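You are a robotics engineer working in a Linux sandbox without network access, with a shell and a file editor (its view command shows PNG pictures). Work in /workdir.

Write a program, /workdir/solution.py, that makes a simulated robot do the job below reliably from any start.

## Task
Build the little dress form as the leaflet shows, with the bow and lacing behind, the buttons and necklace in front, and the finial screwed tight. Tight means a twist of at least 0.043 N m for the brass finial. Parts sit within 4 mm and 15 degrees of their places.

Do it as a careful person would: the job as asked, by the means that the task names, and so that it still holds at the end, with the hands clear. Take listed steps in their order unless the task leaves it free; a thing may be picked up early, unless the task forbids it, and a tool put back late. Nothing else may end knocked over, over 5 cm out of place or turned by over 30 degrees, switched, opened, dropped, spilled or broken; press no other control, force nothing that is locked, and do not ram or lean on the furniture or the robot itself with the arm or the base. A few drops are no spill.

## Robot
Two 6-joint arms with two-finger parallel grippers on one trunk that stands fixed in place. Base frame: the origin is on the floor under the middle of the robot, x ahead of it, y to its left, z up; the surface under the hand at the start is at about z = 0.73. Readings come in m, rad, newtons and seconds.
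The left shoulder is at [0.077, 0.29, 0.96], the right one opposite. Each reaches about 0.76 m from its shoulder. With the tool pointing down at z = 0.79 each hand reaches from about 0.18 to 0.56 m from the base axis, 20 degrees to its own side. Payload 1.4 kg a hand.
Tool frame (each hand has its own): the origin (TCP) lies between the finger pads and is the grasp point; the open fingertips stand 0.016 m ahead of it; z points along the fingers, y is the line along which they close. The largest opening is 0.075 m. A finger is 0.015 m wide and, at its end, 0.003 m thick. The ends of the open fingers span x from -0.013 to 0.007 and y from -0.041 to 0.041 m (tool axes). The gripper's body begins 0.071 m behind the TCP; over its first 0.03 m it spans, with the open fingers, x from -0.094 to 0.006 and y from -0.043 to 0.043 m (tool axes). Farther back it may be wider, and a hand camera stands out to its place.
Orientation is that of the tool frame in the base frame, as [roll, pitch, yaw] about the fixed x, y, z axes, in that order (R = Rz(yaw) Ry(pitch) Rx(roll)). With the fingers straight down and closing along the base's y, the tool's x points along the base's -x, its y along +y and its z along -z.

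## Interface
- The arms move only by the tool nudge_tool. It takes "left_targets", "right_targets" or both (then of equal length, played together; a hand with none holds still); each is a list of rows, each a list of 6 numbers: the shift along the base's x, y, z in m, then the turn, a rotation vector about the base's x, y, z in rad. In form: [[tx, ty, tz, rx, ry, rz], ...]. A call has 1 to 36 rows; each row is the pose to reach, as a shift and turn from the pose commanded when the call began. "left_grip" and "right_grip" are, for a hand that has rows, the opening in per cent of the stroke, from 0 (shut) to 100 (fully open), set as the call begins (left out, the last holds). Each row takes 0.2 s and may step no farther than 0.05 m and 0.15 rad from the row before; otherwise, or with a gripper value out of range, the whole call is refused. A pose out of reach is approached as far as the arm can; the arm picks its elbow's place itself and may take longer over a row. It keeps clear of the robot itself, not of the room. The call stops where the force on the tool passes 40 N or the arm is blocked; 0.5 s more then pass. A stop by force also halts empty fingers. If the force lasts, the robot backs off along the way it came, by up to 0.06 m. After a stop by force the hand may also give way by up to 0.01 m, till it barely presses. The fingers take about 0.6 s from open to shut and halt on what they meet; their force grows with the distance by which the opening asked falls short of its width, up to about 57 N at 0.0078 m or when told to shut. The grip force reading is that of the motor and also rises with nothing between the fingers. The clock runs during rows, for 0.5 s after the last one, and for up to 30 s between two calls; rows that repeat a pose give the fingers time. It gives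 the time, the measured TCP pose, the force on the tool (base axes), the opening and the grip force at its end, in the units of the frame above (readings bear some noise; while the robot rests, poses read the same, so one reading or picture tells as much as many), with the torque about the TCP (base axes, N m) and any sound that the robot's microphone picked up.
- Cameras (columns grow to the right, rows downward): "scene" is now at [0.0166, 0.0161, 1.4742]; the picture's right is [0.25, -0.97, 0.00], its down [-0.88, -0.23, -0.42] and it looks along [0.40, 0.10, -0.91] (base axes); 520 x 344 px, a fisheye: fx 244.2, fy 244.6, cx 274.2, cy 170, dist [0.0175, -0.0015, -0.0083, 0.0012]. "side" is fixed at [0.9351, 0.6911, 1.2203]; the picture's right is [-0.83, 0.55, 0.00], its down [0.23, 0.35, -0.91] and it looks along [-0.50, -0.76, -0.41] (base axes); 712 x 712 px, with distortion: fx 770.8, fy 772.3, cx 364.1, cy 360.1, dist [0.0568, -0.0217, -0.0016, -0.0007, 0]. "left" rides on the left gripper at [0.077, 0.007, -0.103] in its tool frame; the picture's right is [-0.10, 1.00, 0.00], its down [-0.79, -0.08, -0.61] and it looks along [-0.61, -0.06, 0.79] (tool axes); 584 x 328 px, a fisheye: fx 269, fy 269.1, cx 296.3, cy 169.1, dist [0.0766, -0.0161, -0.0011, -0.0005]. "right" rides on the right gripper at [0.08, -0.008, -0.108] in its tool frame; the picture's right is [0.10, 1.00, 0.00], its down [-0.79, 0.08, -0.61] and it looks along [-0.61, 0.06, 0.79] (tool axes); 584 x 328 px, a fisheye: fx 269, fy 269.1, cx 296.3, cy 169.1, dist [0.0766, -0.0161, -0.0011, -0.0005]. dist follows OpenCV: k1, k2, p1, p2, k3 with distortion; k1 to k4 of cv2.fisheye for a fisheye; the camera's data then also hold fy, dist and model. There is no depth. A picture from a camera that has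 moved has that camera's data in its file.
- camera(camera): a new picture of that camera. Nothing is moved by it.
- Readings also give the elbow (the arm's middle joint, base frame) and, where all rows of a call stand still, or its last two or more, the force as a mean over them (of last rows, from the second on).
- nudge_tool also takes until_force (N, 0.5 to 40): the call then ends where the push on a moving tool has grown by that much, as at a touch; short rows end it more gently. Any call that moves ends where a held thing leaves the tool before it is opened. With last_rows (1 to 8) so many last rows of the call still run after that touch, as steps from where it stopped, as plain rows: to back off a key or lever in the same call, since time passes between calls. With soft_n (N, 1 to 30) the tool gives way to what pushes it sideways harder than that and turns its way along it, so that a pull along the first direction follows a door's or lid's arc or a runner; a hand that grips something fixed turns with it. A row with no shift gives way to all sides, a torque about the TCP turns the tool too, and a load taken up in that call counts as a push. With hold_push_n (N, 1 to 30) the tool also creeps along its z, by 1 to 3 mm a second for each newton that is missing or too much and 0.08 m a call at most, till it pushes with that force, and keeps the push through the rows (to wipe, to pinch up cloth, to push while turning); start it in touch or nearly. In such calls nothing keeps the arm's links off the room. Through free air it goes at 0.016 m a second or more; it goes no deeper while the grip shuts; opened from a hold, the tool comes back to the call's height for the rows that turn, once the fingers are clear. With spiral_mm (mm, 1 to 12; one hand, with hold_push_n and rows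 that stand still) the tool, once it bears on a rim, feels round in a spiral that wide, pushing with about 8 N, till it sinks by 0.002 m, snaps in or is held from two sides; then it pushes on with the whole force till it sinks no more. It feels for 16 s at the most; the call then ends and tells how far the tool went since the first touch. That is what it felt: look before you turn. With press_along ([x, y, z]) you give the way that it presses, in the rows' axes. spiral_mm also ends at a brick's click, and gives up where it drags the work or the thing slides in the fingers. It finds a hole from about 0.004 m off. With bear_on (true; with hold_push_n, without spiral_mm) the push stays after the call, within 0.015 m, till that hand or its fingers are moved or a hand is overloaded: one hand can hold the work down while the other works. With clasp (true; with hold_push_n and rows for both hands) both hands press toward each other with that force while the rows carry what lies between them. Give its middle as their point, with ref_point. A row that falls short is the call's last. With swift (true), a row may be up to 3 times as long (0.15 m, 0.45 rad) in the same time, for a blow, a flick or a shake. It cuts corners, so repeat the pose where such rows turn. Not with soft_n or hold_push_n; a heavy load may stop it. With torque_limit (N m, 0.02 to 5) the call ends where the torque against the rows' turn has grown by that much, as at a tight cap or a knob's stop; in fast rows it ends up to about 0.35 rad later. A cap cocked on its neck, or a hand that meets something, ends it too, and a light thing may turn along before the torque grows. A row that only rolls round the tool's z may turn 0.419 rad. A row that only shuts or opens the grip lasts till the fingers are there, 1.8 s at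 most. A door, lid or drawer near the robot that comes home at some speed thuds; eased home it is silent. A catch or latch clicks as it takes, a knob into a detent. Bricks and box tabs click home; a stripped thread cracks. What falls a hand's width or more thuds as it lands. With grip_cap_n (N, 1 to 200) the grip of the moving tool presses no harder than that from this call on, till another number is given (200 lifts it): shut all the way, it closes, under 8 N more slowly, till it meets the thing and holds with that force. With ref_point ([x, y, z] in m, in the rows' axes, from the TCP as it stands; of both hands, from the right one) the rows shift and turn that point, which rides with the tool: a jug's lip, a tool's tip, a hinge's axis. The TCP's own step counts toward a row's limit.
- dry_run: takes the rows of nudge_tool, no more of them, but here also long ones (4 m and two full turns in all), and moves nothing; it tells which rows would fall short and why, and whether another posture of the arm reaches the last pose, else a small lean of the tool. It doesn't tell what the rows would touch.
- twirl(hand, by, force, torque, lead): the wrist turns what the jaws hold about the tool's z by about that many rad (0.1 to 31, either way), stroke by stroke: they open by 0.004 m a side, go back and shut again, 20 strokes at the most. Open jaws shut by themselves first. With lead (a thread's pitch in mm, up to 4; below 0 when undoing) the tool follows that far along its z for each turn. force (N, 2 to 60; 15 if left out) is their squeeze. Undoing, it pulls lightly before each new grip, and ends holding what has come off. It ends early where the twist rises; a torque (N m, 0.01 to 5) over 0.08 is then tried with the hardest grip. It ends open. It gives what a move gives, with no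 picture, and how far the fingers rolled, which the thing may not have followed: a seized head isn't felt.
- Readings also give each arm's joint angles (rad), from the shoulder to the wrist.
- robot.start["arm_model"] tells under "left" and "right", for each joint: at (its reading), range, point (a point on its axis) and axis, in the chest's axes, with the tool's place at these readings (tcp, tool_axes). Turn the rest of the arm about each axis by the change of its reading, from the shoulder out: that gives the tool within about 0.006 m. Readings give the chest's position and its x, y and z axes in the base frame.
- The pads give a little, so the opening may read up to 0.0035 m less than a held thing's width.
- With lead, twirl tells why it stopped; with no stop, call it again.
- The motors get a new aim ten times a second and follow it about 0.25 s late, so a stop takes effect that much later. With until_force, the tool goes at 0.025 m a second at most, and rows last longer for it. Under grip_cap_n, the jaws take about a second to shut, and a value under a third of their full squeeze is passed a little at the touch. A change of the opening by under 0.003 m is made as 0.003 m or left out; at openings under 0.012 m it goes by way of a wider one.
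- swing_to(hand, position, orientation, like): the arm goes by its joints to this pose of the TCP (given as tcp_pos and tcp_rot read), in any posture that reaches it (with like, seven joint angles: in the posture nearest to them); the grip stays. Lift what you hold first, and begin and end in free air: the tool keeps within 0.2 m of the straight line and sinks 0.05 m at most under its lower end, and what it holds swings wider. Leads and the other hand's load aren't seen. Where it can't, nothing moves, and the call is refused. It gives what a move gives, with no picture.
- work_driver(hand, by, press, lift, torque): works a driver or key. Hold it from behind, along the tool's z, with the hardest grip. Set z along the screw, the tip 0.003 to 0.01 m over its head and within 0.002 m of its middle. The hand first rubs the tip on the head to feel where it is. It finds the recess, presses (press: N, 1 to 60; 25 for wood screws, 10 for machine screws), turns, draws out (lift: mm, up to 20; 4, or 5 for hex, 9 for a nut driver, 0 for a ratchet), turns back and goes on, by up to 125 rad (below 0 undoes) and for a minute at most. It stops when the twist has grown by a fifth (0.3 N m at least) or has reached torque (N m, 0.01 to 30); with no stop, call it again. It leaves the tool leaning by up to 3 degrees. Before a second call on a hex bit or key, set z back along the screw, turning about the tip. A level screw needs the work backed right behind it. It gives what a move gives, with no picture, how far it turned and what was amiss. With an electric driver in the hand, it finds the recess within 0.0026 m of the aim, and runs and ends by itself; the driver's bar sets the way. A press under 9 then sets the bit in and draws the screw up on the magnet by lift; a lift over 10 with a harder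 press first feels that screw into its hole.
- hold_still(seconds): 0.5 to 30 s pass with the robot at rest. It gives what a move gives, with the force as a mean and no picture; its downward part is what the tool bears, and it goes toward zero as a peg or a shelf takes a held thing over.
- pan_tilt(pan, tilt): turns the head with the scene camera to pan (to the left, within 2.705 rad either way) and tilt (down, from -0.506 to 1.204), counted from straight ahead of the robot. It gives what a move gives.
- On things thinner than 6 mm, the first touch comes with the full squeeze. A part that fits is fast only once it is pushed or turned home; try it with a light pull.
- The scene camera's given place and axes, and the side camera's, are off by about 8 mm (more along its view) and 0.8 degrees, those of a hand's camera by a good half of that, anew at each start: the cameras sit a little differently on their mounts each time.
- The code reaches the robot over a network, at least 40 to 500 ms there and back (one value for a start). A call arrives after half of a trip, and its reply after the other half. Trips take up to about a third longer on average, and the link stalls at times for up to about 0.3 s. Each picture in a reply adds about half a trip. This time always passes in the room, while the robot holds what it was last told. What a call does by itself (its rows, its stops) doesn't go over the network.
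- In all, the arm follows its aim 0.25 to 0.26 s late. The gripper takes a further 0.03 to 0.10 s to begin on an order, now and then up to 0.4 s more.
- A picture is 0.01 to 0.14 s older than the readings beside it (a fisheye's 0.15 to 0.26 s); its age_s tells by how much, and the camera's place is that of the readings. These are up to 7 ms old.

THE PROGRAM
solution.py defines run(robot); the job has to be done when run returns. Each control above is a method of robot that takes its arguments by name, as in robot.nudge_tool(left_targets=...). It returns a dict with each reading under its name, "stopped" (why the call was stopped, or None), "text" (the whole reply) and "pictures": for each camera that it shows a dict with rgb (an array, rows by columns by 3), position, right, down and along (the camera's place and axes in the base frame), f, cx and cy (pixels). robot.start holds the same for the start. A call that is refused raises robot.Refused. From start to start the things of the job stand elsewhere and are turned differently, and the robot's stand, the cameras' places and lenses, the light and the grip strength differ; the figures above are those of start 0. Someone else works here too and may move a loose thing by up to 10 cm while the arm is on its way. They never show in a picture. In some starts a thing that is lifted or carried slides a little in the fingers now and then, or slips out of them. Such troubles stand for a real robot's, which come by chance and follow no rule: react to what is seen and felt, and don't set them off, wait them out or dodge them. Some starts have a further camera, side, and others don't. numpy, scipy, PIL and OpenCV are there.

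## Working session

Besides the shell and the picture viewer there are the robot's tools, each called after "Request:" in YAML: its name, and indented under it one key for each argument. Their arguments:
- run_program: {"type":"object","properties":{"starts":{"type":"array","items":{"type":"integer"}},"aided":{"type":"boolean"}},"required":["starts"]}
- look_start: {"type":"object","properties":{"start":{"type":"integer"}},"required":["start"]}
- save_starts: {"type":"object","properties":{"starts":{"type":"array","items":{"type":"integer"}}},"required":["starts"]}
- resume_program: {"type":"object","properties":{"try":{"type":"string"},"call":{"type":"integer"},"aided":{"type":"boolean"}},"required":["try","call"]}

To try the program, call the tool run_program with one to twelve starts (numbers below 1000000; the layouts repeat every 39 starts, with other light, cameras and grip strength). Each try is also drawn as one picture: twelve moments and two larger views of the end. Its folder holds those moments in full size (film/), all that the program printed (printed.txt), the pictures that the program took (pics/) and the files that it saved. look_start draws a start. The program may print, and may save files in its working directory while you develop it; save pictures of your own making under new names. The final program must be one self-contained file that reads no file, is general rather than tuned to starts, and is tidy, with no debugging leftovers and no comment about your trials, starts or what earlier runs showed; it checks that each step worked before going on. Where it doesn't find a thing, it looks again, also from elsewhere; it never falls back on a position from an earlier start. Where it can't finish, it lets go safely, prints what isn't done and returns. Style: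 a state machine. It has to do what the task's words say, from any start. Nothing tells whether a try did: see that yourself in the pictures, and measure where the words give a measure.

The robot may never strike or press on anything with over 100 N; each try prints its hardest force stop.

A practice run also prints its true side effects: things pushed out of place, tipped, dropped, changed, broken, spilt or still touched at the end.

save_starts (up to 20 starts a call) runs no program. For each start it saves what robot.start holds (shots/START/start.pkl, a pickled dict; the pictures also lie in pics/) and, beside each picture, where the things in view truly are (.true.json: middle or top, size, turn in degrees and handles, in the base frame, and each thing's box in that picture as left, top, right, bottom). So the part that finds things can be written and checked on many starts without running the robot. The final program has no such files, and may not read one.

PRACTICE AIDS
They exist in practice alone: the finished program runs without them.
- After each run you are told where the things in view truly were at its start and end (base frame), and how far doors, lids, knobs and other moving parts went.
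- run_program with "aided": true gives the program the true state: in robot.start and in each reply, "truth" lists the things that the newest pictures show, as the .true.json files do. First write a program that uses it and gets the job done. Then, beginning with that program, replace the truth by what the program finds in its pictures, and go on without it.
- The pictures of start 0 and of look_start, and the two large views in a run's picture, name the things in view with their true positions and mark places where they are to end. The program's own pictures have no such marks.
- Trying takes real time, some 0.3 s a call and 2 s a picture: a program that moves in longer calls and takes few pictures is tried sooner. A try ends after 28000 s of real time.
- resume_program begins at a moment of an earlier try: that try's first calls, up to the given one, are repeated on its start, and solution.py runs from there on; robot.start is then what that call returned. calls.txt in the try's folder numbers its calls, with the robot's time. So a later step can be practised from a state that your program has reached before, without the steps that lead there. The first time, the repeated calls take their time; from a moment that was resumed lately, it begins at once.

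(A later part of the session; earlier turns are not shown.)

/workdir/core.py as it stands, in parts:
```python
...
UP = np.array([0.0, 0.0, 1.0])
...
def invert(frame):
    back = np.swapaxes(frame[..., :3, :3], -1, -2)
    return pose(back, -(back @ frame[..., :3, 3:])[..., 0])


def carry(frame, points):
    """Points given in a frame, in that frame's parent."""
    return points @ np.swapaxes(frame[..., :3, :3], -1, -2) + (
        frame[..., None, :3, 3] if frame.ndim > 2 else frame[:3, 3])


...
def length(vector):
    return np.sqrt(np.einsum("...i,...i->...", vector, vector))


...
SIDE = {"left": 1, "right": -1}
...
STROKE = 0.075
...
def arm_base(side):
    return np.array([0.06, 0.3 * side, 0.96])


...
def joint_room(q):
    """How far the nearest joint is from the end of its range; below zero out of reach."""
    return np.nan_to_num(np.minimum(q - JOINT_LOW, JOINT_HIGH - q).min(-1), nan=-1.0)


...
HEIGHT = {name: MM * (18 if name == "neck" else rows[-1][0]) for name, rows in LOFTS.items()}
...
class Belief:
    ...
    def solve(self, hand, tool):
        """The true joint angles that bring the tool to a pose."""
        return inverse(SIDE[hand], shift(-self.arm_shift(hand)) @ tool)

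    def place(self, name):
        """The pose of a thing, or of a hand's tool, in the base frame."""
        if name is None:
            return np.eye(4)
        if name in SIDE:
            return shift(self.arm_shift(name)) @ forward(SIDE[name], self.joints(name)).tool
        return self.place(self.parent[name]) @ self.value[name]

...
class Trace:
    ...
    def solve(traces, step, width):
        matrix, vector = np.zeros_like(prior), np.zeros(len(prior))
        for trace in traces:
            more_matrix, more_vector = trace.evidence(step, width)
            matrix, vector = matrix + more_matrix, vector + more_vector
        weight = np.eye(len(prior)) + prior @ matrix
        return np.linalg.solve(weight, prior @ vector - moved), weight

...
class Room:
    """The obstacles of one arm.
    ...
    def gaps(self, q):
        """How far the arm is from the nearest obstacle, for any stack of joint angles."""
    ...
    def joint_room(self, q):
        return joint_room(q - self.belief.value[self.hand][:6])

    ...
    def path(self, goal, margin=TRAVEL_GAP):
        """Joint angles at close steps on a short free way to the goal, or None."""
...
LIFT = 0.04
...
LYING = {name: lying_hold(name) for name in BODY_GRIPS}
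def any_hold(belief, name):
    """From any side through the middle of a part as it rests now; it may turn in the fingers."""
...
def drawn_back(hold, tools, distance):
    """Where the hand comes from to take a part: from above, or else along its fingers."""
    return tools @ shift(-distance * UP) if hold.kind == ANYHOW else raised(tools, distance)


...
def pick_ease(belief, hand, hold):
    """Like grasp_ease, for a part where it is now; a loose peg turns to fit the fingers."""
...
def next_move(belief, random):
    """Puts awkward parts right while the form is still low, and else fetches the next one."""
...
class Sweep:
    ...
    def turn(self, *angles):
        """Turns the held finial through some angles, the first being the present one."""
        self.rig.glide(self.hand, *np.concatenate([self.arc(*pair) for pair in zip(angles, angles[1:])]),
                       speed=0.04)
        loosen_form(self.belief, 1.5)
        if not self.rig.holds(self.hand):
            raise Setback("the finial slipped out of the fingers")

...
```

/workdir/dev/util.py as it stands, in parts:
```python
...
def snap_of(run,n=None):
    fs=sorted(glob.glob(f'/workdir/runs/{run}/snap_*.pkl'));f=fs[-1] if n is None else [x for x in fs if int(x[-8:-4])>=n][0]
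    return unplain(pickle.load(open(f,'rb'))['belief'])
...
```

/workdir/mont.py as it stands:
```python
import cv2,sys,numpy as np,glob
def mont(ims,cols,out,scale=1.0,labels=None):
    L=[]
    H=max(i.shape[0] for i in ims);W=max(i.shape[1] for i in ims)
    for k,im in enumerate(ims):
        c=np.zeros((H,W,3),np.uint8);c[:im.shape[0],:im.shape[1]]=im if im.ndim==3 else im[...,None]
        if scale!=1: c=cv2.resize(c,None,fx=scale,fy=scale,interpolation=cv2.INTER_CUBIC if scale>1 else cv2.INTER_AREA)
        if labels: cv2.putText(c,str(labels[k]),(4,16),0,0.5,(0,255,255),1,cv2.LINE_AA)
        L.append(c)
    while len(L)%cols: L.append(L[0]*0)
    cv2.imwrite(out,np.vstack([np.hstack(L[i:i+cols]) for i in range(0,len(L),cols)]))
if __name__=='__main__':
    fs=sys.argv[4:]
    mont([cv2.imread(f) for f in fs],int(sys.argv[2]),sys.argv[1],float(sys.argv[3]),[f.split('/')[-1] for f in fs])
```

```bash
cd /workdir && grep -h "grip . 0 ->" runs/03[0-4]*/notes.txt | awk '{print $NF}' | sort -n | uniq -c | awk '$2<14' | tr '\n' ';' | sed 's/  */ /g'; echo; grep -n "PEG" src/3*.py | head; cat dev/t_search.py; cat dev/util.py
```

```text
 28 0.0; 32 7.8; 97 7.9; 88 8.0; 28 8.1; 5 8.2; 1 11.6;
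src/32_tables.py:1:PEG = (4.5, 11.0, 1.5)
src/32_tables.py:2:PEG_RISE = PEG[1] * MM
src/34_parts.py:14:        shape.with_peg(HEIGHT[name] / MM, *PEG)
from util import *
import re
def searches(run):
    """(call, state) of the searches and later surveys of a run"""
    return [(int(m[1]),m[2]) for l in open(f'/workdir/runs/{run}/notes.txt') if (m:=re.match(r'\[(\d+) .*STATE (search|survey)',l)) and int(m[1])>10]
def search_case(run,n,L=None):
    L=L or readlog(f'/workdir/runs/{run}/log.pkl');f=Fake(L[0][2]);rig=Rig(f)
    end=[int(m[1]) for l in open(f'/workdir/runs/{run}/notes.txt') if (m:=re.match(r'\[(\d+) .*\] found',l)) and int(m[1])>n]
    if not end: return None
    k=max(int(x[-8:-4]) for x in glob.glob(f'/workdir/runs/{run}/snap_*.pkl') if int(x[-8:-4])<=n)
    rig.belief=b=snap_of(run,k);V=[];T={}
    for name,kk,r in L[k+1:end[0]+1]:
        for t in r.get('truth',[]) or []: T[TN.get(t['name'],t['name'])]=t
        if 't' in r:
            rig.reading=r
            for h in SIDE:
                q=rig.angles(h);b.move_arm(h,Posture(q,sense_after(b.posture[h].sense,[q-b.posture[h].q])[-1],rig.width(h)))
        if name=='camera': f.start=r;V.append(rig.picture(kk['camera']))
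    return b,V,T
def report(b,n,T,X=None):
    F=b.place(n) if X is None else b.place('board')@X
    h=HEIGHT[n]+(0 if n=='finial' else .008 if n=='neck' else .011);c=carry(F,np.array([0,-OFF.get(n,0),h/2]))
    ref=[m for m in ('foot',) if m in T and m in b.value and m!=n]
    o=(b.place('foot')[:2,3]-T['foot']['centre'][:2]) if ref else np.zeros(2)
    return f"{(c-np.r_[o,0]-T[n]['centre'])*1000} lean {lean_of(F)*57.3:.0f}/{T[n]['tilt']}" if n in T else 'no truth'
if __name__=='__main__':
  for arg in sys.argv[1:]:
    run,*which=arg.split(':');L=readlog(f'/workdir/runs/{run}/log.pkl')
    for n,state in searches(run):
        if which and str(n) not in which: continue
        case=search_case(run,n,L)
        if not case: continue
        b,V,T=case;t0=time.time()
        if state=='survey': calibrate(b,V)
        forget_unseen(b,V);missing=[m for m in ORDER if m not in b.value]
        S=Search(b,V);S.find(True,.5)
        for m in missing:
            G=sorted([g for g in S.log if g.name==m],key=lambda g:-g.score)
            print(run,n,state,m,'FOUND' if m in b.value else 'MISSING',T.get(m,{}).get('centre'),f'{time.time()-t0:.0f}s',flush=True)
            for g in G[:3]: print(f'     {g.score:.2f}',report(b,m,T,g.frame))
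import sys; sys.path.insert(0,'/workdir')
import core
from core import *
import pickle, time
from mont import mont
np.set_printoptions(precision=2,suppress=True,linewidth=190)
TN={'cast foot':'foot','turned column':'column','large skirt hoop':'large hoop','middle skirt hoop':'middle hoop','small skirt hoop':'small hoop','hip block':'hip','corset block':'corset','bust block':'bust','neck piece':'neck','brass finial':'finial','teal project board':'board'}
OFF={'hip':-.005,'corset':.0026,'bust':.0033}
def tpose(t):
    n=TN[t['name']];y=np.radians(t['yaw']);o=OFF.get(n,0)
    if n=='board': return pose(rot(UP*y),[*t['centre'][:2],.739])
    if n=='finial' and t['tilt']>60:
        R=rot(UP*y)@rot([0,np.pi/2,0]);return pose(R,np.array(t['centre'])-R[:,2]*.011)
    return pose(rot(UP*y),[t['centre'][0]-o*np.sin(y),t['centre'][1]+o*np.cos(y),t['foot_top_z'][0]])
def readlog(path):
    L=[]
    with open(path,'rb') as f:
        while True:
            try: x=pickle.load(f)
            except EOFError: break
            if isinstance(x,list): L+=x
            else: L.append(x)
    return L
def old_views(run):
    """views of the hand cameras in an old log, with the truth at that time"""
    L=readlog(f'/workdir/runs/{run}/log.pkl');post={};T={};out=[]
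    for name,k,r in L:
        if 't' in r:
            for h in SIDE:
                q=np.array(r[h+'_joint angles'])[JOINTS_READ]
                sense=np.clip(post[h].sense+(q-post[h].q)/.004,-1,1) if h in post else np.zeros(6)
                post[h]=Posture(q,sense,r[h+'_width'])
        now=set()
        for t in r.get('truth',[]):
            if t['name'] in TN: T[TN[t['name']]]=t;now.add(TN[t['name']])
        if name=='camera' and k['camera'] in SIDE:
            v=View(k['camera'],r['pictures'][k['camera']],post);v.truth=dict(T);v.now=now;v.tag=r.get('tag','');out.append(v)
    return out
def dots(im,uv,col,s):
    for u in uv:
        if np.all(np.abs(u)<5000): cv2.circle(im,tuple(int(round(((a+.5)*s-.5)*8)) for a in u),int(5+s),col,-1,cv2.LINE_AA,3)
def overlay(b,v,s=1.5,names=None,mask=False,gamma=.7):
    im=cv2.resize((255*(v.image[:,:,::-1]/255.)**gamma).astype(np.uint8),None,fx=s,fy=s,interpolation=cv2.INTER_CUBIC)
    v.aim(b);fr={n:b.place(n) for n in b.parts()}
    if mask:
        m=cv2.resize(v.covered,im.shape[1::-1]);im[cv2.morphologyEx(m,cv2.MORPH_GRADIENT,np.ones((2,2),np.uint8))>0]=(255,0,255)
    for n in names or ['board',v.hand]+b.parts():
        if n is None: continue
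        t=Trace(v,b,n);t.drop_hidden(v,fr)
        if len(t)<3: continue
        t.link(b,b.motion(v.camera));t.measure(v,3);w=t.match(np.zeros(len(b.cov)),.8)[1]
        dots(im,t.pixels[w>.5],(0,255,0),s);dots(im,t.pixels[w<=.5],(0,0,255),s)
    return im
def brief(seen): return ' '.join(f'{n[:3]}:{s.support:.2f}/{s.points}' for n,s in seen.items())
def err(A,B): return gap(A,B)*np.r_[[1000]*3,[57.3]*3]
class Fake:
    def __init__(s,st): s.start=st
    def camera(s,camera): return s.start
class End(BaseException): pass
class Replay:
    class Refused(Exception): pass
    def __init__(s,run): s.L=readlog(f'/workdir/runs/{run}/log.pkl');s.start=s.L[0][2];s.i=0;s.truth={};s.off=0;s._t(s.start)
    def _t(s,r):
        for t in r.get('truth',[]) or []: s.truth[TN.get(t['name'],t['name'])]=t
    def __getattr__(s,name):
        def call(**k):
            s.i+=1
            if s.i>=len(s.L): raise End('log ends')
            n,kk,r=s.L[s.i]
            if n!=name or k.get('camera')!=kk.get('camera'): raise End(f'diverged at {s.i}: {name} {k.get("camera")} vs {n} {kk.get("camera")}')
            s._t(r);return r
        return call
def survey_of(run):
    """belief after the head pictures, hand views and truth of a survey log"""
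    L=readlog(f'/workdir/runs/{run}/log.pkl');f=Fake(L[0][2]);rig=Rig(f);b=rig.belief;V=[];T={}
    for name,k,r in L:
        for t in r.get('truth',[]) or []: T.setdefault(TN.get(t['name'],t['name']),t)
        if 't' in r:
            rig.reading=r
            for h in SIDE:
                q=rig.angles(h);b.move_arm(h,Posture(q,sense_after(b.posture[h].sense,[q-b.posture[h].q])[-1],rig.width(h)))
        if name=='camera':
            f.start=r;v=rig.picture(k['camera'])
            if v.hand: V.append(v)
            elif not V: find_board(b,v)
            if len(V)==10: break
    return b,V,T
import glob,os
SURVEYS=sorted(os.path.basename(p) for p in glob.glob('/workdir/runs/02[34]_*'))
def crop(b,v,point,half=40,s=4,names=(),gamma=.8):
    """enlarged crop round a world point, with the outlines of some things"""
    v.aim(b);u=v.pixels(point);M=np.array([[s,0,(half-u[0])*s],[0,s,(half-u[1])*s]])
    im=cv2.warpAffine((255*(v.image[:,:,::-1]/255.)**gamma).astype(np.uint8),M,(2*half*s,)*2,flags=cv2.INTER_CUBIC)
    fr={n:b.place(n) for n in b.parts()}
    for n in names:
        if n not in b.value: continue
        t=Trace(v,b,n);t.drop_hidden(v,fr)
        if len(t)<3: continue
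        t.link(b,b.motion(v.camera));t.measure(v,3);w=t.match(np.zeros(len(b.cov)),.8)[1]
        for p,ww in zip(t.pixels,w): cv2.circle(im,tuple(np.round((M@np.r_[p,1])*8).astype(int)),9,(0,255,0) if ww>.5 else (0,0,255),-1,cv2.LINE_AA,3)
    return im
def unplain(d):
    b=object.__new__(Belief);b.__dict__=dict(d,posture={h:Posture(*p) for h,p in d['posture'].items()});return b
def looks_of(run):
    """{call number: (belief after the look, view)} of a full run"""
    L=readlog(f'/workdir/runs/{run}/log.pkl');out={}
    for n,hand,d in readlog(f'/workdir/runs/{run}/beliefs.pkl'):
        b=unplain(d);v=View(hand,L[n][2]['pictures'][hand],b.posture);v.truth={TN[t['name']]:t for t in L[n][2].get('truth',[]) or [] if t['name'] in TN};out[n]=(b,v)
    return out
def snap_of(run,n=None):
    fs=sorted(glob.glob(f'/workdir/runs/{run}/snap_*.pkl'));f=fs[-1] if n is None else [x for x in fs if int(x[-8:-4])>=n][0]
    return unplain(pickle.load(open(f,'rb'))['belief'])
def twist_looks(run):
    out=[]
    for k,d,hand,image,lens,truth in pickle.load(open(f'/tmp/tw_{run}.pkl','rb')):
        b=unplain(d);v=object.__new__(View);v.__dict__=dict(hand=hand,camera=hand+' camera',image=image.astype(np.float32),lens=lens,postures=dict(b.posture),masks=[],truth=truth);v.aim(b);out.append((k,b,v))
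    return out
TW=sorted(os.path.basename(p)[3:-4] for p in glob.glob('/tmp/tw_*.pkl'))
FIN=sorted(os.path.basename(p)[4:-4] for p in glob.glob('/tmp/fin_*.pkl'))
def fin_looks(run):
    """[(call, belief after, view)] from the fetch of the finial to its first stroke"""
    D=pickle.load(open(f'/tmp/fin_{run}.pkl','rb'));out=[]
    for n,name,k,r in D['log']:
        if name=='camera' and n in D['beliefs'] and n<=D['span'][1]:
            h,d=D['beliefs'][n];b=unplain(d);v=View(h,r['pictures'][h],b.posture);v.truth={TN[t['name']]:t for t in r.get('truth',[]) or [] if t['name'] in TN};v.aim(b);out.append((n,b,v))
    return out
```

```bash
cd /workdir && grep -n "STATE\|DROP\|found" runs/034_start64/notes.txt | cut -c1-230 | sed -n '20,125p'; ls runs/034_start64/snap*
```

```text
139:[130 t225 c50] STATE fetch large hoop left ease 0.89 tilt 40 skew 0 seat
150:[140 t241 c51] STATE fit 
168:[156 t260 c53] STATE decide 
169:[156 t260 c54] STATE fetch middle hoop right ease 1.00 tilt 30 skew 0 seat
183:[169 t274 c55] STATE fit 
202:[186 t301 c58] STATE decide 
203:[186 t301 c58] STATE fetch small hoop left ease 1.00 tilt 30 skew 0 seat
215:[197 t317 c59] STATE fit 
234:[214 t340 c62] STATE decide 
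235:[214 t340 c62] STATE fetch hip right ease 1.00 tilt 30 skew 0 seat
246:[224 t356 c64] STATE fit 
247:[225 t359 c64] DROP hip [ 19.  -43.8 148.4]
249:[227 t362 c64] STATE recover the arm stopped: a held thing left the tool @f:2906 < travel:1598 < g:2852 < line_up:2304 < fit:2336 < fit:2736 < g:2852
253:[230 t368 c64] STATE decide 
254:[230 t368 c64] STATE search 
260:[239 t388 c71] found hip:0.77
261:[239 t388 c72] STATE decide 
262:[239 t388 c79] STATE fetch hip right ease 0.31 tilt 30 skew 0 spot [ 375.5 -303. ] lean 107
275:[251 t415 c80] STATE stage 
284:[259 t425 c81] STATE decide 
285:[259 t425 c83] STATE fetch hip right ease 0.29 tilt -26 skew 0 spot [ 343.4 -370.4] lean 32
290:[263 t435 c84] STATE recover the hip needs another grasp @pick:2169 < fetch:2712 < g:2852
293:[265 t442 c84] STATE decide 
294:[265 t442 c89] STATE fetch hip right ease 0.32 tilt 25 skew 0 spot [ 332.3 -329.4] lean 108
307:[277 t460 c90] STATE stage 
316:[285 t471 c91] STATE decide 
317:[285 t471 c93] STATE fetch hip right ease 0.32 tilt -25 skew 0 spot [ 398.3 -316. ] lean 32
328:[295 t488 c94] STATE stage 
337:[303 t501 c95] STATE decide 
338:[303 t501 c95] STATE fetch hip right ease 1.00 tilt 30 skew 0 seat
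350:[314 t514 c97] STATE fit 
368:[330 t533 c99] STATE decide 
369:[330 t533 c99] STATE fetch corset right ease 1.00 tilt 30 skew 0 seat
379:[339 t545 c101] STATE fit 
381:[341 t552 c101] DROP corset [ 39.9  11.4 189.9]
383:[343 t554 c101] STATE recover the arm stopped: a held thing left the tool @f:2906 < travel:1598 < g:2852 < line_up:2304 < fit:2336 < fit:2736 < g:2852
386:[345 t559 c101] STATE decide 
387:[345 t559 c101] STATE search 
393:[354 t577 c117] found cor:0.62
394:[354 t577 c118] STATE decide 
395:[354 t577 c123] STATE fetch corset right ease 0.33 tilt 30 skew 0 spot [ 327.  -289.2] lean 89
398:[356 t602 c123] STATE recover the corset lies otherwise than was thought @pick:2166 < fetch:2712 < g:2852
400:[357 t608 c123] STATE decide 
401:[357 t608 c128] STATE recover the corset is out of reach as it seems to lie @decide:2707 < g:2852
402:[357 t608 c128] STATE decide 
403:[357 t608 c128] STATE search 
409:[366 t630 c141] found cor:0.64
410:[366 t630 c142] STATE decide 
411:[366 t630 c148] STATE recover the corset is out of reach as it seems to lie @decide:2707 < g:2852
413:[367 t654 c148] STATE decide 
414:[367 t654 c148] STATE search 
420:[376 t672 c157] found cor:0.61
421:[376 t672 c158] STATE decide 
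422:[376 t672 c161] STATE recover the corset is out of reach as it seems to lie @decide:2707 < g:2852
424:[377 t689 c161] STATE decide 
425:[377 t689 c161] STATE search 
431:[386 t707 c173] found cor:0.64
432:[386 t707 c174] STATE decide 
433:[386 t707 c179] STATE recover the corset is out of reach as it seems to lie @decide:2707 < g:2852
435:[387 t728 c179] STATE decide 
436:[387 t728 c179] STATE search 
442:[396 t748 c194] found cor:0.60
443:[396 t748 c195] STATE decide 
444:[396 t748 c200] STATE fetch corset right ease 0.01 tilt 40 skew 0 spot [ 379.9 -298.2] lean 89
445:[396 t748 c200] STATE recover the right arm has no free way @travel:1597 < g:2852 < pick:2161 < fetch:2712 < g:2852
447:[397 t773 c200] STATE decide 
448:[397 t773 c204] STATE fetch corset right ease 0.01 tilt 40 skew 0 spot [508.6 108.8] lean 89
449:[397 t773 c204] STATE recover the right arm has no free way @travel:1597 < g:2852 < pick:2161 < fetch:2712 < g:2852
450:[397 t773 c204] STATE survey 
463:[418 t814 c218] found 
464:[418 t814 c220] STATE decide 
465:[418 t814 c226] STATE fetch corset right ease 0.01 tilt 40 skew 0 spot [ 320.5 -133.3] lean 89
466:[418 t814 c226] STATE recover the right arm has no free way @travel:1597 < g:2852 < pick:2161 < fetch:2712 < g:2852
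468:[419 t839 c226] STATE decide 
469:[419 t839 c230] STATE fetch corset right ease 0.01 tilt 40 skew 0 spot [482.5  58.7] lean 89
470:[419 t839 c230] STATE recover the right arm has no free way @travel:1597 < g:2852 < pick:2161 < fetch:2712 < g:2852
471:[419 t839 c230] STATE decide 
472:[419 t839 c234] STATE fetch corset right ease 0.01 tilt 40 skew 0 spot [ 390.9 -356.9] lean 89
473:[419 t839 c234] STATE recover the right arm has no free way @travel:1597 < g:2852 < pick:2161 < fetch:2712 < g:2852
474:[419 t839 c234] STATE decide 
475:[419 t839 c237] STATE fetch corset right ease 0.01 tilt 40 skew 0 spot [ 424.5 -316.5] lean 89
476:[419 t839 c237] STATE recover the right arm has no free way @travel:1597 < g:2852 < pick:2161 < fetch:2712 < g:2852
477:[419 t839 c237] STATE decide 
478:[419 t839 c241] STATE fetch corset right ease 0.01 tilt 40 skew 0 spot [441.3  39.9] lean 89
479:[419 t839 c241] STATE recover the right arm has no free way @travel:1597 < g:2852 < pick:2161 < fetch:2712 < g:2852
480:[419 t839 c241] STATE survey 
493:[440 t891 c253] found 
494:[440 t891 c255] STATE decide 
495:[440 t891 c260] STATE fetch corset right ease 0.01 tilt 40 skew 0 spot [ 424.8 -309.9] lean 89
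496:[440 t891 c260] STATE recover the right arm has no free way @travel:1597 < g:2852 < pick:2161 < fetch:2712 < g:2852
498:[441 t913 c260] STATE decide 
499:[441 t913 c265] STATE fetch corset right ease 0.01 tilt 40 skew 0 spot [ 397.3 -341.8] lean 89
500:[441 t913 c265] STATE recover the right arm has no free way @travel:1597 < g:2852 < pick:2161 < fetch:2712 < g:2852
501:[441 t913 c265] STATE decide 
502:[441 t913 c270] STATE fetch corset right ease 0.01 tilt 40 skew 0 spot [ 390.9 -330.3] lean 89
503:[441 t913 c270] STATE recover the right arm has no free way @travel:1597 < g:2852 < pick:2161 < fetch:2712 < g:2852
504:[441 t913 c270] STATE decide 
505:[441 t913 c273] STATE fetch corset right ease 0.01 tilt 40 skew 0 spot [ 431.  -318.7] lean 89
506:[441 t913 c273] STATE recover the right arm has no free way @travel:1597 < g:2852 < pick:2161 < fetch:2712 < g:2852
507:[441 t913 c273] STATE decide 
508:[441 t913 c276] STATE fetch corset right ease 0.01 tilt 40 skew 0 spot [ 410.4 -337.8] lean 89
509:[441 t913 c276] STATE recover the right arm has no free way @travel:1597 < g:2852 < pick:2161 < fetch:2712 < g:2852
510:[441 t913 c276] STATE survey 
523:[462 t966 c288] found 
524:[462 t966 c290] STATE decide 
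525:[462 t966 c294] STATE recover the corset is out of reach as it seems to lie @decide:2707 < g:2852
runs/034_start64/snap_0028.pkl
runs/034_start64/snap_0047.pkl
runs/034_start64/snap_0066.pkl
runs/034_start64/snap_0087.pkl
runs/034_start64/snap_0105.pkl
runs/034_start64/snap_0130.pkl
runs/034_start64/snap_0156.pkl
runs/034_start64/snap_0186.pkl
runs/034_start64/snap_0214.pkl
runs/034_start64/snap_0230.pkl
runs/034_start64/snap_0239.pkl
runs/034_start64/snap_0259.pkl
runs/034_start64/snap_0265.pkl
runs/034_start64/snap_0285.pkl
runs/034_start64/snap_0303.pkl
runs/034_start64/snap_0330.pkl
runs/034_start64/snap_0345.pkl
runs/034_start64/snap_0354.pkl
runs/034_start64/snap_0357.pkl
runs/034_start64/snap_0366.pkl
runs/034_start64/snap_0367.pkl
runs/034_start64/snap_0376.pkl
runs/034_start64/snap_0377.pkl
runs/034_start64/snap_0386.pkl
runs/034_start64/snap_0387.pkl
runs/034_start64/snap_0396.pkl
runs/034_start64/snap_0397.pkl
runs/034_start64/snap_0418.pkl
runs/034_start64/snap_0419.pkl
runs/034_start64/snap_0440.pkl
runs/034_start64/snap_0441.pkl
runs/034_start64/snap_0462.pkl
runs/034_start64/snap_0464.pkl
runs/034_start64/snap_0473.pkl
runs/034_start64/snap_0474.pkl
runs/034_start64/snap_0483.pkl
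runs/034_start64/snap_0508.pkl
runs/034_start64/snap_0527.pkl
runs/034_start64/snap_0555.pkl
runs/034_start64/snap_0577.pkl
runs/034_start64/snap_0587.pkl
runs/034_start64/snap_0601.pkl
runs/034_start64/snap_0610.pkl
runs/034_start64/snap_0635.pkl
runs/034_start64/snap_0670.pkl
```

```bash
cd /workdir/dev && export OMP_NUM_THREADS=1 OPENBLAS_NUM_THREADS=1 && cat v_pics.py && sed -n '525,640p' ../runs/034_start64/notes.txt | grep "STATE\|found\|grip" | cut -c1-200 | head -40; python3 - <<'EOF'
from util import *
for n in (354,366,396,462,464,473):
    b=snap_of('034_start64',n)
    if 'corset' in b.value:
        F=b.place('corset');print(n,(carry(F,HEIGHT['corset']/2*UP)-b.place('foot')[:3,3])*1000,F[:3,2],F[:3,1],b.place('foot')[:3,3])
EOF
python3 v_pics.py 034_start64:386:396
```

```text
from util import *
def pics(run,calls,centre=None,half=70,s=3):
    L=readlog(f'/workdir/runs/{run}/log.pkl');out=[];b=snap_of(run,0)
    rig=Rig(Fake(L[0][2]));ks=sorted(int(x[-8:-4]) for x in glob.glob(f'/workdir/runs/{run}/snap_*.pkl'))
    for i in calls:
        n,k,r=L[i]
        if n!='camera': continue
        b=snap_of(run,max([x for x in ks if x<=i] or ks[:1]));R=[x[2] for x in L[:i+1] if 't' in x[2]][-1];rig.reading=R
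        for h in SIDE: b.move_arm(h,Posture(rig.angles(h),np.zeros(6),rig.width(h)))
        v=View(k['camera'],r['pictures'][k['camera']],b.posture)
        im=crop(b,v,b.place('foot')[:3,3]+(0,0,.04) if centre is None else np.array(centre),half,s,gamma=.7);cv2.putText(im,str(i),(5,20),0,.6,(255,255,255),2);out.append(im)
    return out
def sheet(ims,cols=4):
    ims=ims+[0*ims[0]]*(-len(ims)%cols);cv2.imwrite('/tmp/v.png',np.vstack([np.hstack(ims[i:i+cols]) for i in range(0,len(ims),cols)]))
if __name__=='__main__':
    ims=[]
    for a in sys.argv[1:]:
        run,lo,hi,*c=a.split(':');ims+=pics(run,range(int(lo),int(hi)+1),[float(x) for x in c] or None,80,2)[:8 if len(sys.argv)>2 else 16]
    sheet(ims)
[462 t966 c294] STATE recover the corset is out of reach as it seems to lie @decide:2707 < g:2852
[464 t988 c294] STATE decide 
[464 t988 c294] STATE search 
[473 t1005 c305] found cor:0.65
[473 t1005 c306] STATE decide 
[473 t1005 c309] STATE recover the corset is out of reach as it seems to lie @decide:2707 < g:2852
[474 t1023 c309] STATE decide 
[474 t1023 c309] STATE search 
[483 t1043 c318] found cor:0.65
[483 t1043 c318] STATE decide 
[483 t1043 c322] STATE fetch corset right ease 0.02 tilt 40 skew 0 spot [528.9  77.9] lean 89
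[492 t1068 c323] grip r 16 -> 41.9
[493 t1069 c323] grip r 0 -> 41.9
[496 t1073 c323] STATE stage 
[500 t1078 c324] STATE recover the right arm can't reach @glide:1607 < g:2852 < put_down:2218 < stage:2716 < g:2852
[500 t1078 c324] STATE decide 
[500 t1078 c324] STATE put_aside 
[500 t1078 c324] STATE stage 
[506 t1085 c325] grip r 68 -> 67.8
[508 t1087 c325] STATE decide 
[508 t1087 c327] STATE fetch corset left ease 0.43 tilt -14 skew 0 spot [430.7  48.7] lean 24
[516 t1104 c328] grip l 29 -> 44.2
[517 t1105 c328] grip l 0 -> 44.2
[519 t1107 c328] STATE stage 
[525 t1117 c329] grip l 55 -> 55.4
[527 t1118 c329] STATE decide 
[527 t1118 c330] STATE fetch corset left ease 1.00 tilt 30 skew 0 seat
[534 t1127 c331] grip l 0 -> 8.0
[536 t1129 c331] STATE fit 
[552 t1147 c334] grip l 28 -> 27.8
[555 t1149 c334] STATE decide 
[555 t1149 c334] STATE fetch bust right ease 1.00 tilt 30 skew 0 seat
354 [209.19 -31.32  13.82] [0.65 0.76 0.02] [ 0.02  0.01 -1.  ] [ 0.43 -0.08  0.74]
366 [214.61 -38.52  14.3 ] [ 0.76  0.65 -0.  ] [-0.05  0.05 -1.  ] [ 0.43 -0.08  0.74]
396 [215.12 -38.38  14.6 ] [0.76 0.65 0.01] [-0.    0.02 -1.  ] [ 0.43 -0.08  0.74]
462 [214.77 -38.32  13.97] [0.76 0.65 0.01] [-0.06  0.08 -1.  ] [ 0.43 -0.08  0.74]
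473 [214.69 -38.65  14.32] [0.77 0.64 0.03] [-0.01  0.06 -1.  ] [ 0.43 -0.08  0.74]
```

View /tmp/v.png

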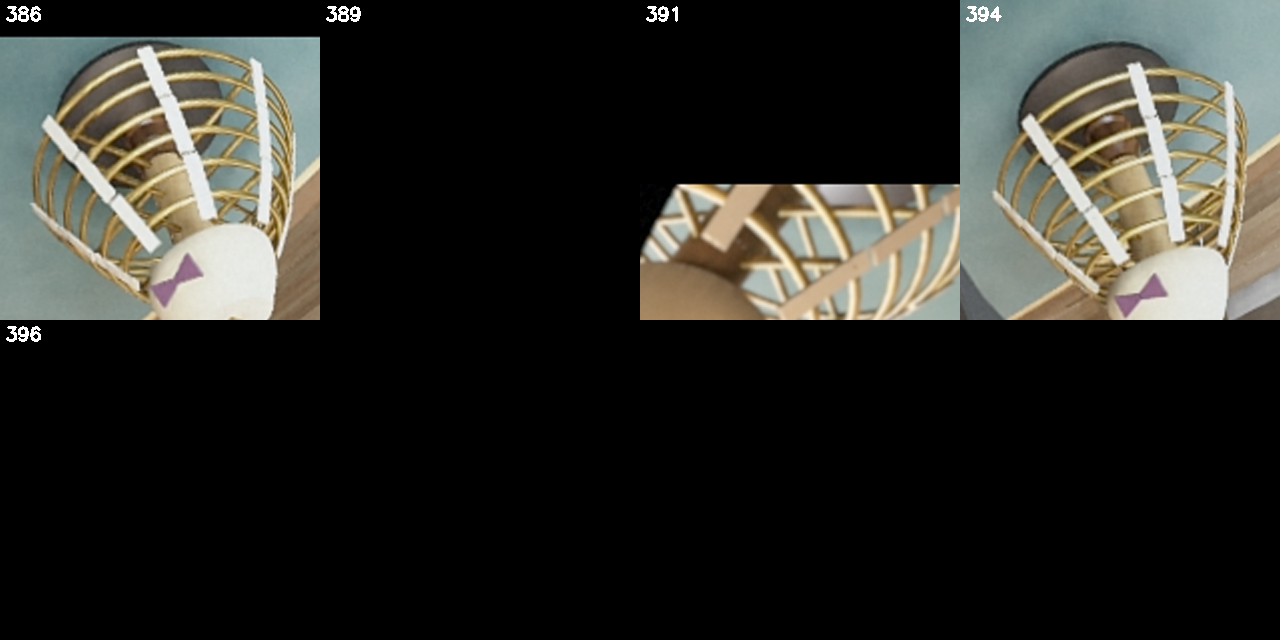

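```bash
cd /workdir/dev && export OMP_NUM_THREADS=1 OPENBLAS_NUM_THREADS=1 && python3 - <<'EOF'
from util import *
for n in (397,419,441,462,473):
    b=snap_of('034_start64',n);r=np.random.default_rng(0);t0=time.time()
    m=next_move(b,r)
    loc=carry(invert(b.place('board')),carry(b.place('corset'),HEIGHT['corset']/2*UP))
    print(n,'loc',loc*1000,'reach',length((b.place('corset')[:3,3]-arm_base(-1))[:2]),None if m is None else (m.ease,m.hold.kind,m.hand),time.time()-t0)
    if m:
        T=b.place('corset')@m.turn@m.grasp;A=drawn_back(m.hold,T,LIFT)
        q=b.solve(m.hand,A);R=Room(b,m.hand,STROKE);R2=Room(b,m.hand,STROKE,without=['corset']);R3=Room(b,m.hand,m.hold.opening)
        print('  T',T[:3,2],'gaps',R.gaps(q),R2.gaps(q),R3.gaps(q),'open',m.hold.opening,'jr',R.joint_room(q),R.path(q) is not None)
    h=any_hold(b,'corset')
    for hand in SIDE:
        e,_=pick_ease(b,hand,h);print('  ',hand,len(e),(e>0).sum(),e.max())
        e,_=pick_ease(b,hand,LYING['corset']);print('   lying',hand,len(e),(e>0).sum(),e.max())
EOF
```

```text
397 loc [-124.85  149.86   15.58] reach 0.5999069418195664 (np.float64(0.011017376383827746), 2, 'right') 5.128509283065796
  T [ 0.56 -0.32 -0.77] gaps -0.0002848967909812941 -0.0002848967909812941 -0.0002848967909812941 open 0.0682940051510269 jr 0.36171072625441364 True
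   left 240 0 0.0
   lying left 66 0 0.0
   right 240 1 0.027471101386602796
   lying right 66 0 0.0
419 loc [-124.13  149.86   15.51] reach 0.5991545927161881 (np.float64(0.012248380939568076), 2, 'right') 4.753618955612183
  T [ 0.56 -0.32 -0.77] gaps -0.00020721703767776628 -0.00020721703767776628 -0.00020721703767776628 open 0.06830069095346047 jr 0.3689263865036085 True
   left 240 0 0.0
   lying left 66 0 0.0
   right 240 1 0.031145891935716243
   lying right 66 0 0.0
441 loc [-123.99  149.97   15.29] reach 0.5990225150166559 (np.float64(0.012792857969092655), 2, 'right') 3.1803815364837646
  T [ 0.56 -0.32 -0.77] gaps -9.12673771381392e-05 -9.12673771381392e-05 -9.12673771381392e-05 open 0.06829939074828649 jr 0.36736059486860345 True
   left 240 0 0.0
   lying left 66 0 0.0
   right 240 1 0.033429440923295216
   lying right 66 0 0.0
462 loc [-123.95  149.94   15.27] reach 0.5989634127264145 None 4.936452388763428
   left 240 0 0.0
   lying left 66 0 0.0
   right 240 0 0.0
   lying right 66 0 0.0
473 loc [-123.75  150.1    15.62] reach 0.5987489633295549 None 4.250452041625977
   left 240 0 0.0
   lying left 66 0 0.0
   right 240 0 0.0
   lying right 66 0 0.0
```

```bash
cd /workdir && cat src/50_vision.py
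```

```text
# ---------------------------------------------------------------------------------------
# Pictures, and how their edges correct the belief.
# ---------------------------------------------------------------------------------------

class Lens:
    """A fisheye lens."""

    def __init__(self, picture):
        self.focal = np.array([picture["f"], picture["fy"]])
        self.centre = np.array([picture["cx"], picture["cy"]])
        self.size = np.array(picture["rgb"].shape[1::-1])
        self.bend = np.r_[picture["dist"][::-1], 1.0]

    def pixels(self, points):
        aside = np.hypot(points[..., 0], points[..., 1]) + 1e-9
        angle = np.minimum(np.arctan2(aside, points[..., 2]), 1.4)
        scale = angle * np.polyval(self.bend, angle**2) / aside
        return points[..., :2] * scale[..., None] * self.focal + self.centre

    def rays(self, pixels):
        flat = (pixels - self.centre) / self.focal
        angle = bent = length(flat) + 1e-9
        for _ in range(8):
            angle = bent / np.polyval(self.bend, np.minimum(angle, 1.4) ** 2)
        return np.concatenate([flat * (np.sin(angle) / bent)[..., None], np.cos(angle)[..., None]], -1)

    def shows(self, pixels, border=4):
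        inside = ((pixels > border) & (pixels < self.size - 1 - border)).all(-1)
        return inside & (length(pixels - self.centre) < 1.08 * self.focal[0] - border)


def sample(image, pixels, method=cv2.INTER_LINEAR):
    """An image's values at pixels of any leading shape."""
    flat = pixels.reshape(-1, 2).astype(np.float32)
    padded = np.resize(flat, (len(flat) // 512 + 1, 512, 2))
    values = cv2.remap(image, padded, None, method, borderMode=cv2.BORDER_REPLICATE)
    return values.reshape((-1,) + image.shape[2:])[:len(flat)].reshape(pixels.shape[:-1] + image.shape[2:])


def hand_outline(width):
    """Corners (tool frame) of the convex pieces of a hand's front end."""
    root = [(6, 0, -70), (6, 26, -70), (6, 26, -52), (-2, 26, -39), (-60, 0, -45)]
    pieces = [MM * np.array([(8, y, z) for y in (-58, 0, 58) for z in (-66, -100)])]
    for side, (pad, back) in FINGER_EDGES.items():
        for piece in (pad + back[:3], pad[2:] + back[2:] + root):
            pieces.append((MM * np.array(piece) + (0, width / 2, 0)) * (1, side, 1))
    return pieces


class View:
    """One picture, with the arms' readings at that time."""

    def __init__(self, source, picture, postures):
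        self.hand = source if source in SIDE else None
        self.camera = source + " camera"
        self.image, self.lens = picture["rgb"].astype(np.float32), Lens(picture)
        self.postures = dict(postures)
        self.frame = self.covered = self.balls = None
        self.masks = []

    def aim(self, belief):
        """Works out where the camera was and what the robot itself, or a mask, hides."""
        self.frame = belief.place(self.camera)
        self.covered, self.balls = np.zeros(self.image.shape[:2], np.uint8), np.zeros((0, 4))
        for corners in self.masks:
            self.cover(corners, 3)
        for hand in SIDE:
            outlined = hand == self.hand or belief.held(hand) is not None
            to_camera = invert(self.frame) @ belief.place(hand)
            aside = invert(to_camera)[1, 3]
            for piece in hand_outline(self.postures[hand].width) if outlined else ():
                corners = carry(to_camera, piece)
                if corners[:, 2].min() > 0.02 and np.sign(piece[:, 1].sum()) * aside > -0.03:
                    self.cover(self.lens.pixels(corners), 3 if hand == self.hand else 1)
            if hand != self.hand:
                self.balls = np.vstack([self.balls, placed_balls(belief, hand)[2 * len(FINGER_BALLS) * outlined:]])

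    def cover(self, corners, margin):
        """Masks the hull of some pixels, and a margin round it."""
        square = margin * np.array([(-1, -1), (-1, 1), (1, -1), (1, 1)])
        hull = cv2.convexHull((corners[:, None] + square).reshape(-1, 2).round().astype(np.int32))
        cv2.fillConvexPoly(self.covered, hull, 1)

    def pixels(self, points):
        return self.lens.pixels(carry(invert(self.frame), points))

    def shows(self, pixels):
        return self.lens.shows(pixels) & (sample(self.covered, pixels, cv2.INTER_NEAREST) == 0)

    def sees(self, points):
        """Which points are in the picture and not behind the robot."""
        free, eye = self.shows(self.pixels(points)), self.frame[:3, 3]
        free[free] = ~behind_balls(points[free], eye, self.balls) & ~behind_chest(points[free], eye)
        return free


def placed_balls(belief, hand, q=None):
    q = belief.joints(hand) if q is None else q
    centres, radii = arm_balls(SIDE[hand], q, hand_balls(belief.posture[hand].width))
    return np.c_[centres + belief.arm_shift(hand), radii]


def behind_balls(points, eye, balls):
    rays, centres = points - eye, balls[:, :3] - eye
    along = unit(rays) @ centres.T
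    aside = dot(centres, centres) - along**2
    return ((aside < (balls[:, 3] + 2 * MM) ** 2) & (along > 0) & (along < length(rays)[:, None])).any(1)


CHEST_MIDDLE, CHEST_HALF = np.array([0.035, 0.0, 0.825]), np.array([0.125, 0.43, 0.032])


def behind_chest(points, eye):
    ends = (CHEST_MIDDLE + np.outer([-1, 1], CHEST_HALF + 0.01) - eye)[:, None] / (points - eye + 1e-9)
    enter, leave = ends.min(0).max(-1), ends.max(0).min(-1)
    return (enter < leave) & (enter < 1) & (leave > 0)


class Trace:
    """A thing's visible contour in a view, and the edges found across it."""

    def __init__(self, view, belief, name, frame=None):
        self.name, self.own = name, name == view.hand
        self.frame = belief.place(name) if frame is None else frame
        shape = finger_shape(view.postures[name].width) if self.own else SHAPES[name]
        eye = view.frame[:3, 3]
        own_eye = carry(invert(self.frame), eye)
        contour = shape.contour(own_eye)
        points = carry(self.frame, contour.points)
        scale = view.lens.focal[0] / length(points - eye)
        shown = np.diff(np.floor(np.cumsum(contour.spacing * scale / 2.5)), prepend=-1) > 0
        self.whole = shown.sum()
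        if not self.own:
            shown[shown] = view.sees(points[shown])
        if shape.rows is not None and shown.any():
            shown[shown] = ~shape.hides(contour.points[shown], own_eye)
        self.index = np.flatnonzero(shown)
        self.points, self.kind, self.scale = points[shown], contour.kind[shown], scale[shown]
        self.normals = contour.normals[shown] @ self.frame[:3, :3].T
        self.pixels, self.sightline = view.pixels(self.points), self.frame[:3, 3] - eye
        along = view.pixels(self.points + 1e-4 * np.cross(self.normals, unit(eye - self.points)))
        outward = (view.pixels(self.points + 1e-4 * self.normals) - self.pixels) / 1e-4
        self.across = unit(along - self.pixels)[:, ::-1] * (1, -1)
        gain = dot(self.across, outward)
        self.across *= np.sign(gain)[:, None]
        push = self.normals * abs(gain)[:, None]
        self.slopes = np.c_[push, np.cross(self.points - self.frame[:3, 3], push), self.kind == OUTLINE]
        self.offsets = self.strength = self.motion = None

    def __len__(self):
        return len(self.points)

    def keep(self, chosen):
        for field in ("index", "points", "kind", "scale", "normals", "pixels", "across", "slopes"):
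            setattr(self, field, getattr(self, field)[chosen])

    def drop_hidden(self, view, frames):
        for name, frame in frames.items():
            if name != self.name and len(self):
                back = invert(frame)
                self.keep(~SHAPES[name].hides(carry(back, self.points), carry(back, view.frame[:3, 3])))

    def link(self, belief, camera_motion):
        """Notes how the thing moves before the camera with each number of the belief."""
        self.motion = belief.motion(self.name) - camera_motion
        self.motion[:3] -= skew(self.frame[:3, 3]) @ self.motion[3:]

    def spread(self, cov):
        """By how many pixels the contour may be off."""
        slopes = self.slopes[:, :6]
        return np.sqrt(dot(slopes @ (self.motion @ cov @ self.motion.T), slopes).mean())

    def measure(self, view, reach):
        """Finds the four strongest edges across each point, within reach pixels."""
        half = np.maximum(WIRE_RADIUS * self.scale, 1.0)
        extra = 3 + (min(half.max(), 8) if WIRE in self.kind else 0)
        steps = np.arange(-round(2 * (reach + extra)), round(2 * (reach + extra)) + 1) / 2
        line = self.pixels[:, None] + steps[:, None] * self.across[:, None]
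        aside = self.across[:, None, ::-1] * (1, -1)
        colours = sum(sample(view.image, line + k * aside, cv2.INTER_CUBIC) for k in (-1, 0, 1)).clip(0) / 3
        response = rim_response(colours, reach) if RIM in self.kind else edge_response(colours)
        if self.name == "finial":
            outline = self.kind == OUTLINE
            response[outline] = np.maximum(brass_response(colours[outline]), 0.6 * np.tanh(response[outline]))
        if WIRE in self.kind:
            wires = self.kind == WIRE
            response[wires] = wire_response(colours[wires], half[wires])
        peaks = (response > np.roll(response, 1, 1)) & (response >= np.roll(response, -1, 1))
        peaks = np.where(peaks & (abs(steps) <= reach) & (self.own | view.shows(line)), response, 0)
        best, row = np.argsort(-peaks, 1)[:, :4].clip(1, len(steps) - 2), np.arange(len(self))[:, None]
        before, top, after = (response[row, best + k] for k in (-1, 0, 1))
        between = (before - after) / (2 * np.minimum(before - 2 * top + after, -1e-9))
        self.offsets = steps[best] + between.clip(-0.5, 0.5) / 2
        self.strength = peaks[row, best].clip(0, 1) ** 2

    def match(self, step, sigma):
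        """Each point's offset to its edge and how well it matches, after a step of the belief."""
        return match(self.offsets, self.strength, self.slopes[:, :6] @ (self.motion @ step), sigma)

    def evidence(self, step, sigma):
        """Information matrix and vector on the belief, allowing for faults of the shape."""
        offsets, weights = self.match(step, sigma)
        weights = weights * np.where(self.kind == CREASE, 0.4, 1) / (0.7 * sigma) ** 2
        matrix, vector = self.slopes.T @ (self.slopes * weights[:, None]), self.slopes.T @ (weights * offsets)
        blur = 0.1 * MM + 0.12 / self.scale.mean()
        turn = blur / max(length(self.points - self.frame[:3, 3]).mean(), 0.02)
        faults = np.diag(np.r_[[blur] * 3, [turn] * 3, 0.35] ** 2)
        if self.name in ORDER:
            faults[:3, :3] += np.outer(self.sightline, self.sightline) * (blur / RADIUS[self.name]) ** 2
        soften = np.linalg.inv(np.eye(7) + matrix @ faults)
        return self.motion.T @ (soften @ matrix)[:6, :6] @ self.motion, self.motion.T @ (soften @ vector)[:6]

    def support(self, step):
        """The share of the outline that lies on edges of the picture."""
        firm = self.kind != CREASE
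        return self.match(step, 0.8)[1][firm].sum() / 0.87 / max(firm.sum(), 1)

    def closeness(self, step):
        """A stricter measure than support, to tell like shapes and poses apart."""
        misses = self.offsets - (self.slopes[:, :6] @ (self.motion @ step))[:, None]
        return (self.strength * np.exp(-0.5 * (misses / 0.6) ** 2)).max(1).mean()


def smooth(profiles, sigma, order=0):
    return ndimage.gaussian_filter1d(profiles, sigma, axis=1, order=order, mode="nearest")


def edge_response(colours):
    """Contrast along colour profiles with two samples a pixel; 1 is a clear edge."""
    light = (colours / 255) ** 1.9
    return 9 * length(smooth(light, 1.5, 1)) / (smooth(light.mean(-1), 6) + 0.012)


def rim_response(colours, reach):
    """Like edge_response, but only for a step from the teal baize out to the wooden rim."""
    logs, red = np.log(colours + 12), (colours[..., 0] / 255) ** 1.65
    warming = 20 * smooth(logs[..., 0] - logs[..., 1:].mean(-1), 2, 1)
    brightening = 8 * smooth(red, 1.5, 1) / (smooth(red, 6) + 0.01)
    if reach > 5:
        return np.minimum(2 * warming, 2 * smooth(brightening, 1.5))
    return brightening * (smooth(warming, 3) > 0.2)


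def hues(colours):
    """How much warmer than green, and how much yellower than blue, colours are."""
    return -np.diff(np.log(colours + 15), axis=-1)


def brass_response(colours):
    """Like edge_response, but for a step out of brass, which highlights and shadows don't make."""
    return 20 * length((-smooth(hues(colours), 2, 1)).clip(0))


def wire_response(colours, half):
    """How much each place looks like the middle of a brass wire that is 2 * half pixels wide."""
    yellow = (colours[..., 0] - 0.9 * colours[..., 2]) / (smooth(colours.mean(-1), 8) + 15)
    slope = smooth(yellow, 1.5, 1)
    places, half = np.arange(slope.shape[1]), np.round(2 * half[:, None]).astype(int)
    rise, fall = (np.take_along_axis(slope, (places + way * half).clip(0, places[-1]), 1) for way in (-1, 1))
    return 25 * np.sqrt(rise.clip(0) * (-fall).clip(0))


def match(offsets, strength, expected, sigma):
    """Picks, softly, among each point's edges those near where they are expected."""
    liking = strength * np.exp(-0.5 * ((offsets - expected[..., None]) / sigma) ** 2)
    total = liking.sum(-1)
    return (liking * offsets).sum(-1) / (total + 1e-12), total / (total + 0.15)


def best_start(traces, cov, widths):
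    """The step of the belief that fits best, out of many fits from random beginnings."""
    stride = 1 + sum(map(len, traces)) // 350
    slopes = np.vstack([trace.slopes[:, :6] @ trace.motion for trace in traces])[::stride]
    offsets = np.vstack([trace.offsets for trace in traces])[::stride]
    strength = np.vstack([trace.strength for trace in traces])[::stride]
    variances, axes = np.linalg.eigh(cov)
    root = axes * np.sqrt(variances.clip(0))
    basis = root @ np.linalg.svd(slopes @ root, full_matrices=False)[2][:10].T
    effect = slopes @ basis
    tries = np.random.default_rng(0).normal(size=(48, basis.shape[1])) * np.linspace(0, 1.5, 48)[:, None]
    for width in widths:
        found, weights = match(offsets, strength, tries @ effect.T, width)
        weighted = effect.T * weights[:, None] * stride / (2 * width) ** 2
        tries = np.linalg.solve(np.eye(basis.shape[1]) + weighted @ effect, weighted @ found[..., None])[..., 0]
    fit = match(offsets, strength, tries @ effect.T, widths[-1])[1].sum(1) * stride
    return basis @ tries[np.argmax(0.5 * fit - 0.5 * dot(tries, tries))]


Sighting = namedtuple("Sighting", "support closeness points share")
SUPPORT_NEEDED = 0.5


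def traces_of(belief, view, names):
    view.aim(belief)
    frames, camera_motion = {name: belief.place(name) for name in belief.parts()}, belief.motion(view.camera)
    traces = [Trace(view, belief, name) for name in names]
    for trace in traces:
        trace.drop_hidden(view, frames)
        trace.link(belief, camera_motion)
    return [trace for trace in traces if len(trace) >= 8]


def fit_edges(belief, view, names):
    """One Kalman update by the edges of some things.  Those that don't show are left out."""
    before, prior = belief.copy(), belief.cov
    cov, moved, seen = prior, np.zeros(len(prior)), {}

    def solve(traces, step, width):
        matrix, vector = np.zeros_like(prior), np.zeros(len(prior))
        for trace in traces:
            more_matrix, more_vector = trace.evidence(step, width)
            matrix, vector = matrix + more_matrix, vector + more_vector
        weight = np.eye(len(prior)) + prior @ matrix
        return np.linalg.solve(weight, prior @ vector - moved), weight

    for rounds_left in (3, 2, 1, 0):
        traces = traces_of(belief, view, names)
        if not traces:
            break
        spreads = [trace.spread(cov) for trace in traces]
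        for trace, spread in zip(traces, spreads):
            trace.measure(view, min(3.5 * spread + 2.5, 70))
        spread, step = max(spreads), np.zeros(len(prior))
        width = max(spread / 7, 0.7)
        if spread > 1.2:
            step = best_start(traces, cov, np.geomspace(max(0.6 * spread, width), width, 6))
        for factor in (1.5, 1.2, 1.0):
            step, weight = solve(traces, step, factor * width)
        last = rounds_left == 0 or (rounds_left < 3 and spread < 1.5)
        if last:
            seen = {t.name: Sighting(t.support(step), t.closeness(step), len(t), len(t) / t.whole) for t in traces}
            traces = [trace for trace in traces if seen[trace.name].support > SUPPORT_NEEDED]
            if not traces:
                break
            step, weight = solve(traces, step, width)
        belief.correct(step)
        moved, cov = moved + step, np.linalg.solve(weight, prior)
        if last:
            belief.cov = (cov + cov.T) / 2
            return seen
    belief.restore(before)
    return seen


def fit_load(belief, view, name):
    """Like fit_edges, for a small part in the other hand, whose own camera can't tell how far off it is."""
    place, best, least = belief.value[name][:3, 3], None, 0.0
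    ray, seen = unit(place - belief.value[belief.parent[name] + " camera"][:3, 3]), {}
    for depth in np.array([6, -6, 4.5, -4.5, 3, -3, 1.5, -1.5, 0]) * MM:
        trial = belief.copy()
        trial.value[name] = shift(depth * ray) @ trial.value[name]
        trial.loosen_along(name, np.r_[1 * MM * ray, 0, 0, 0])
        seen = fit_edges(trial, view, [name])
        for support, closeness, points, _ in seen.values():
            score = closeness * points / (points + 5) - ((trial.value[name][:3, 3] - place) @ ray / 0.025) ** 2
            if support > SUPPORT_NEEDED and score > least:
                best, least = (trial, seen), score
    if best is None:
        return seen
    belief.restore(best[0])
    return best[1]


def mean_support(seen):
    points = sum(sighting.points for sighting in seen.values())
    return sum(sighting.support * sighting.points for sighting in seen.values()) / max(points, 1)


def track(belief, view, skip=()):
    """Corrects the belief by a view.  Returns how well each thing was seen where it should be.

    The hand's own fingers come first, then the board with all that is known to stand on it,
    which tells where the camera is, and then each thing whose place is in doubt.
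    """
    for hand, posture in view.postures.items():
        belief.move_arm(hand, posture)
    seen = {}
    if view.hand and view.postures[view.hand].width > 0.025:
        seen |= fit_edges(belief, view, [view.hand])
    families, board_motion = {}, belief.motion("board")
    firm = ["board"]
    for trace in traces_of(belief, view, [name for name in belief.parts() if name not in skip]):
        trace.link(belief, board_motion)
        root = belief.root(trace.name)
        if belief.parent[root] == "board" and trace.spread(belief.cov) < 2:
            firm.append(trace.name)
        else:
            families.setdefault(root, []).append(trace.name)
    shaken = belief.copy()
    found = fit_edges(belief, view, firm)
    if view.hand and found and mean_support(found) < 0.6:
        shaken.shake_arm(view.hand, 5)
        again = fit_edges(shaken, view, firm)
        if mean_support(again) > max(mean_support(found) + 0.15, 0.6):
            belief.restore(shaken)
            found = again
    for root, names in families.items():
        shown = root in ROUND and view.hand and belief.parent[root] == OTHER[view.hand]
        found |= fit_load(belief, view, root) if shown else fit_edges(belief, view, names)
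    view.aim(belief)
    return seen | found
```

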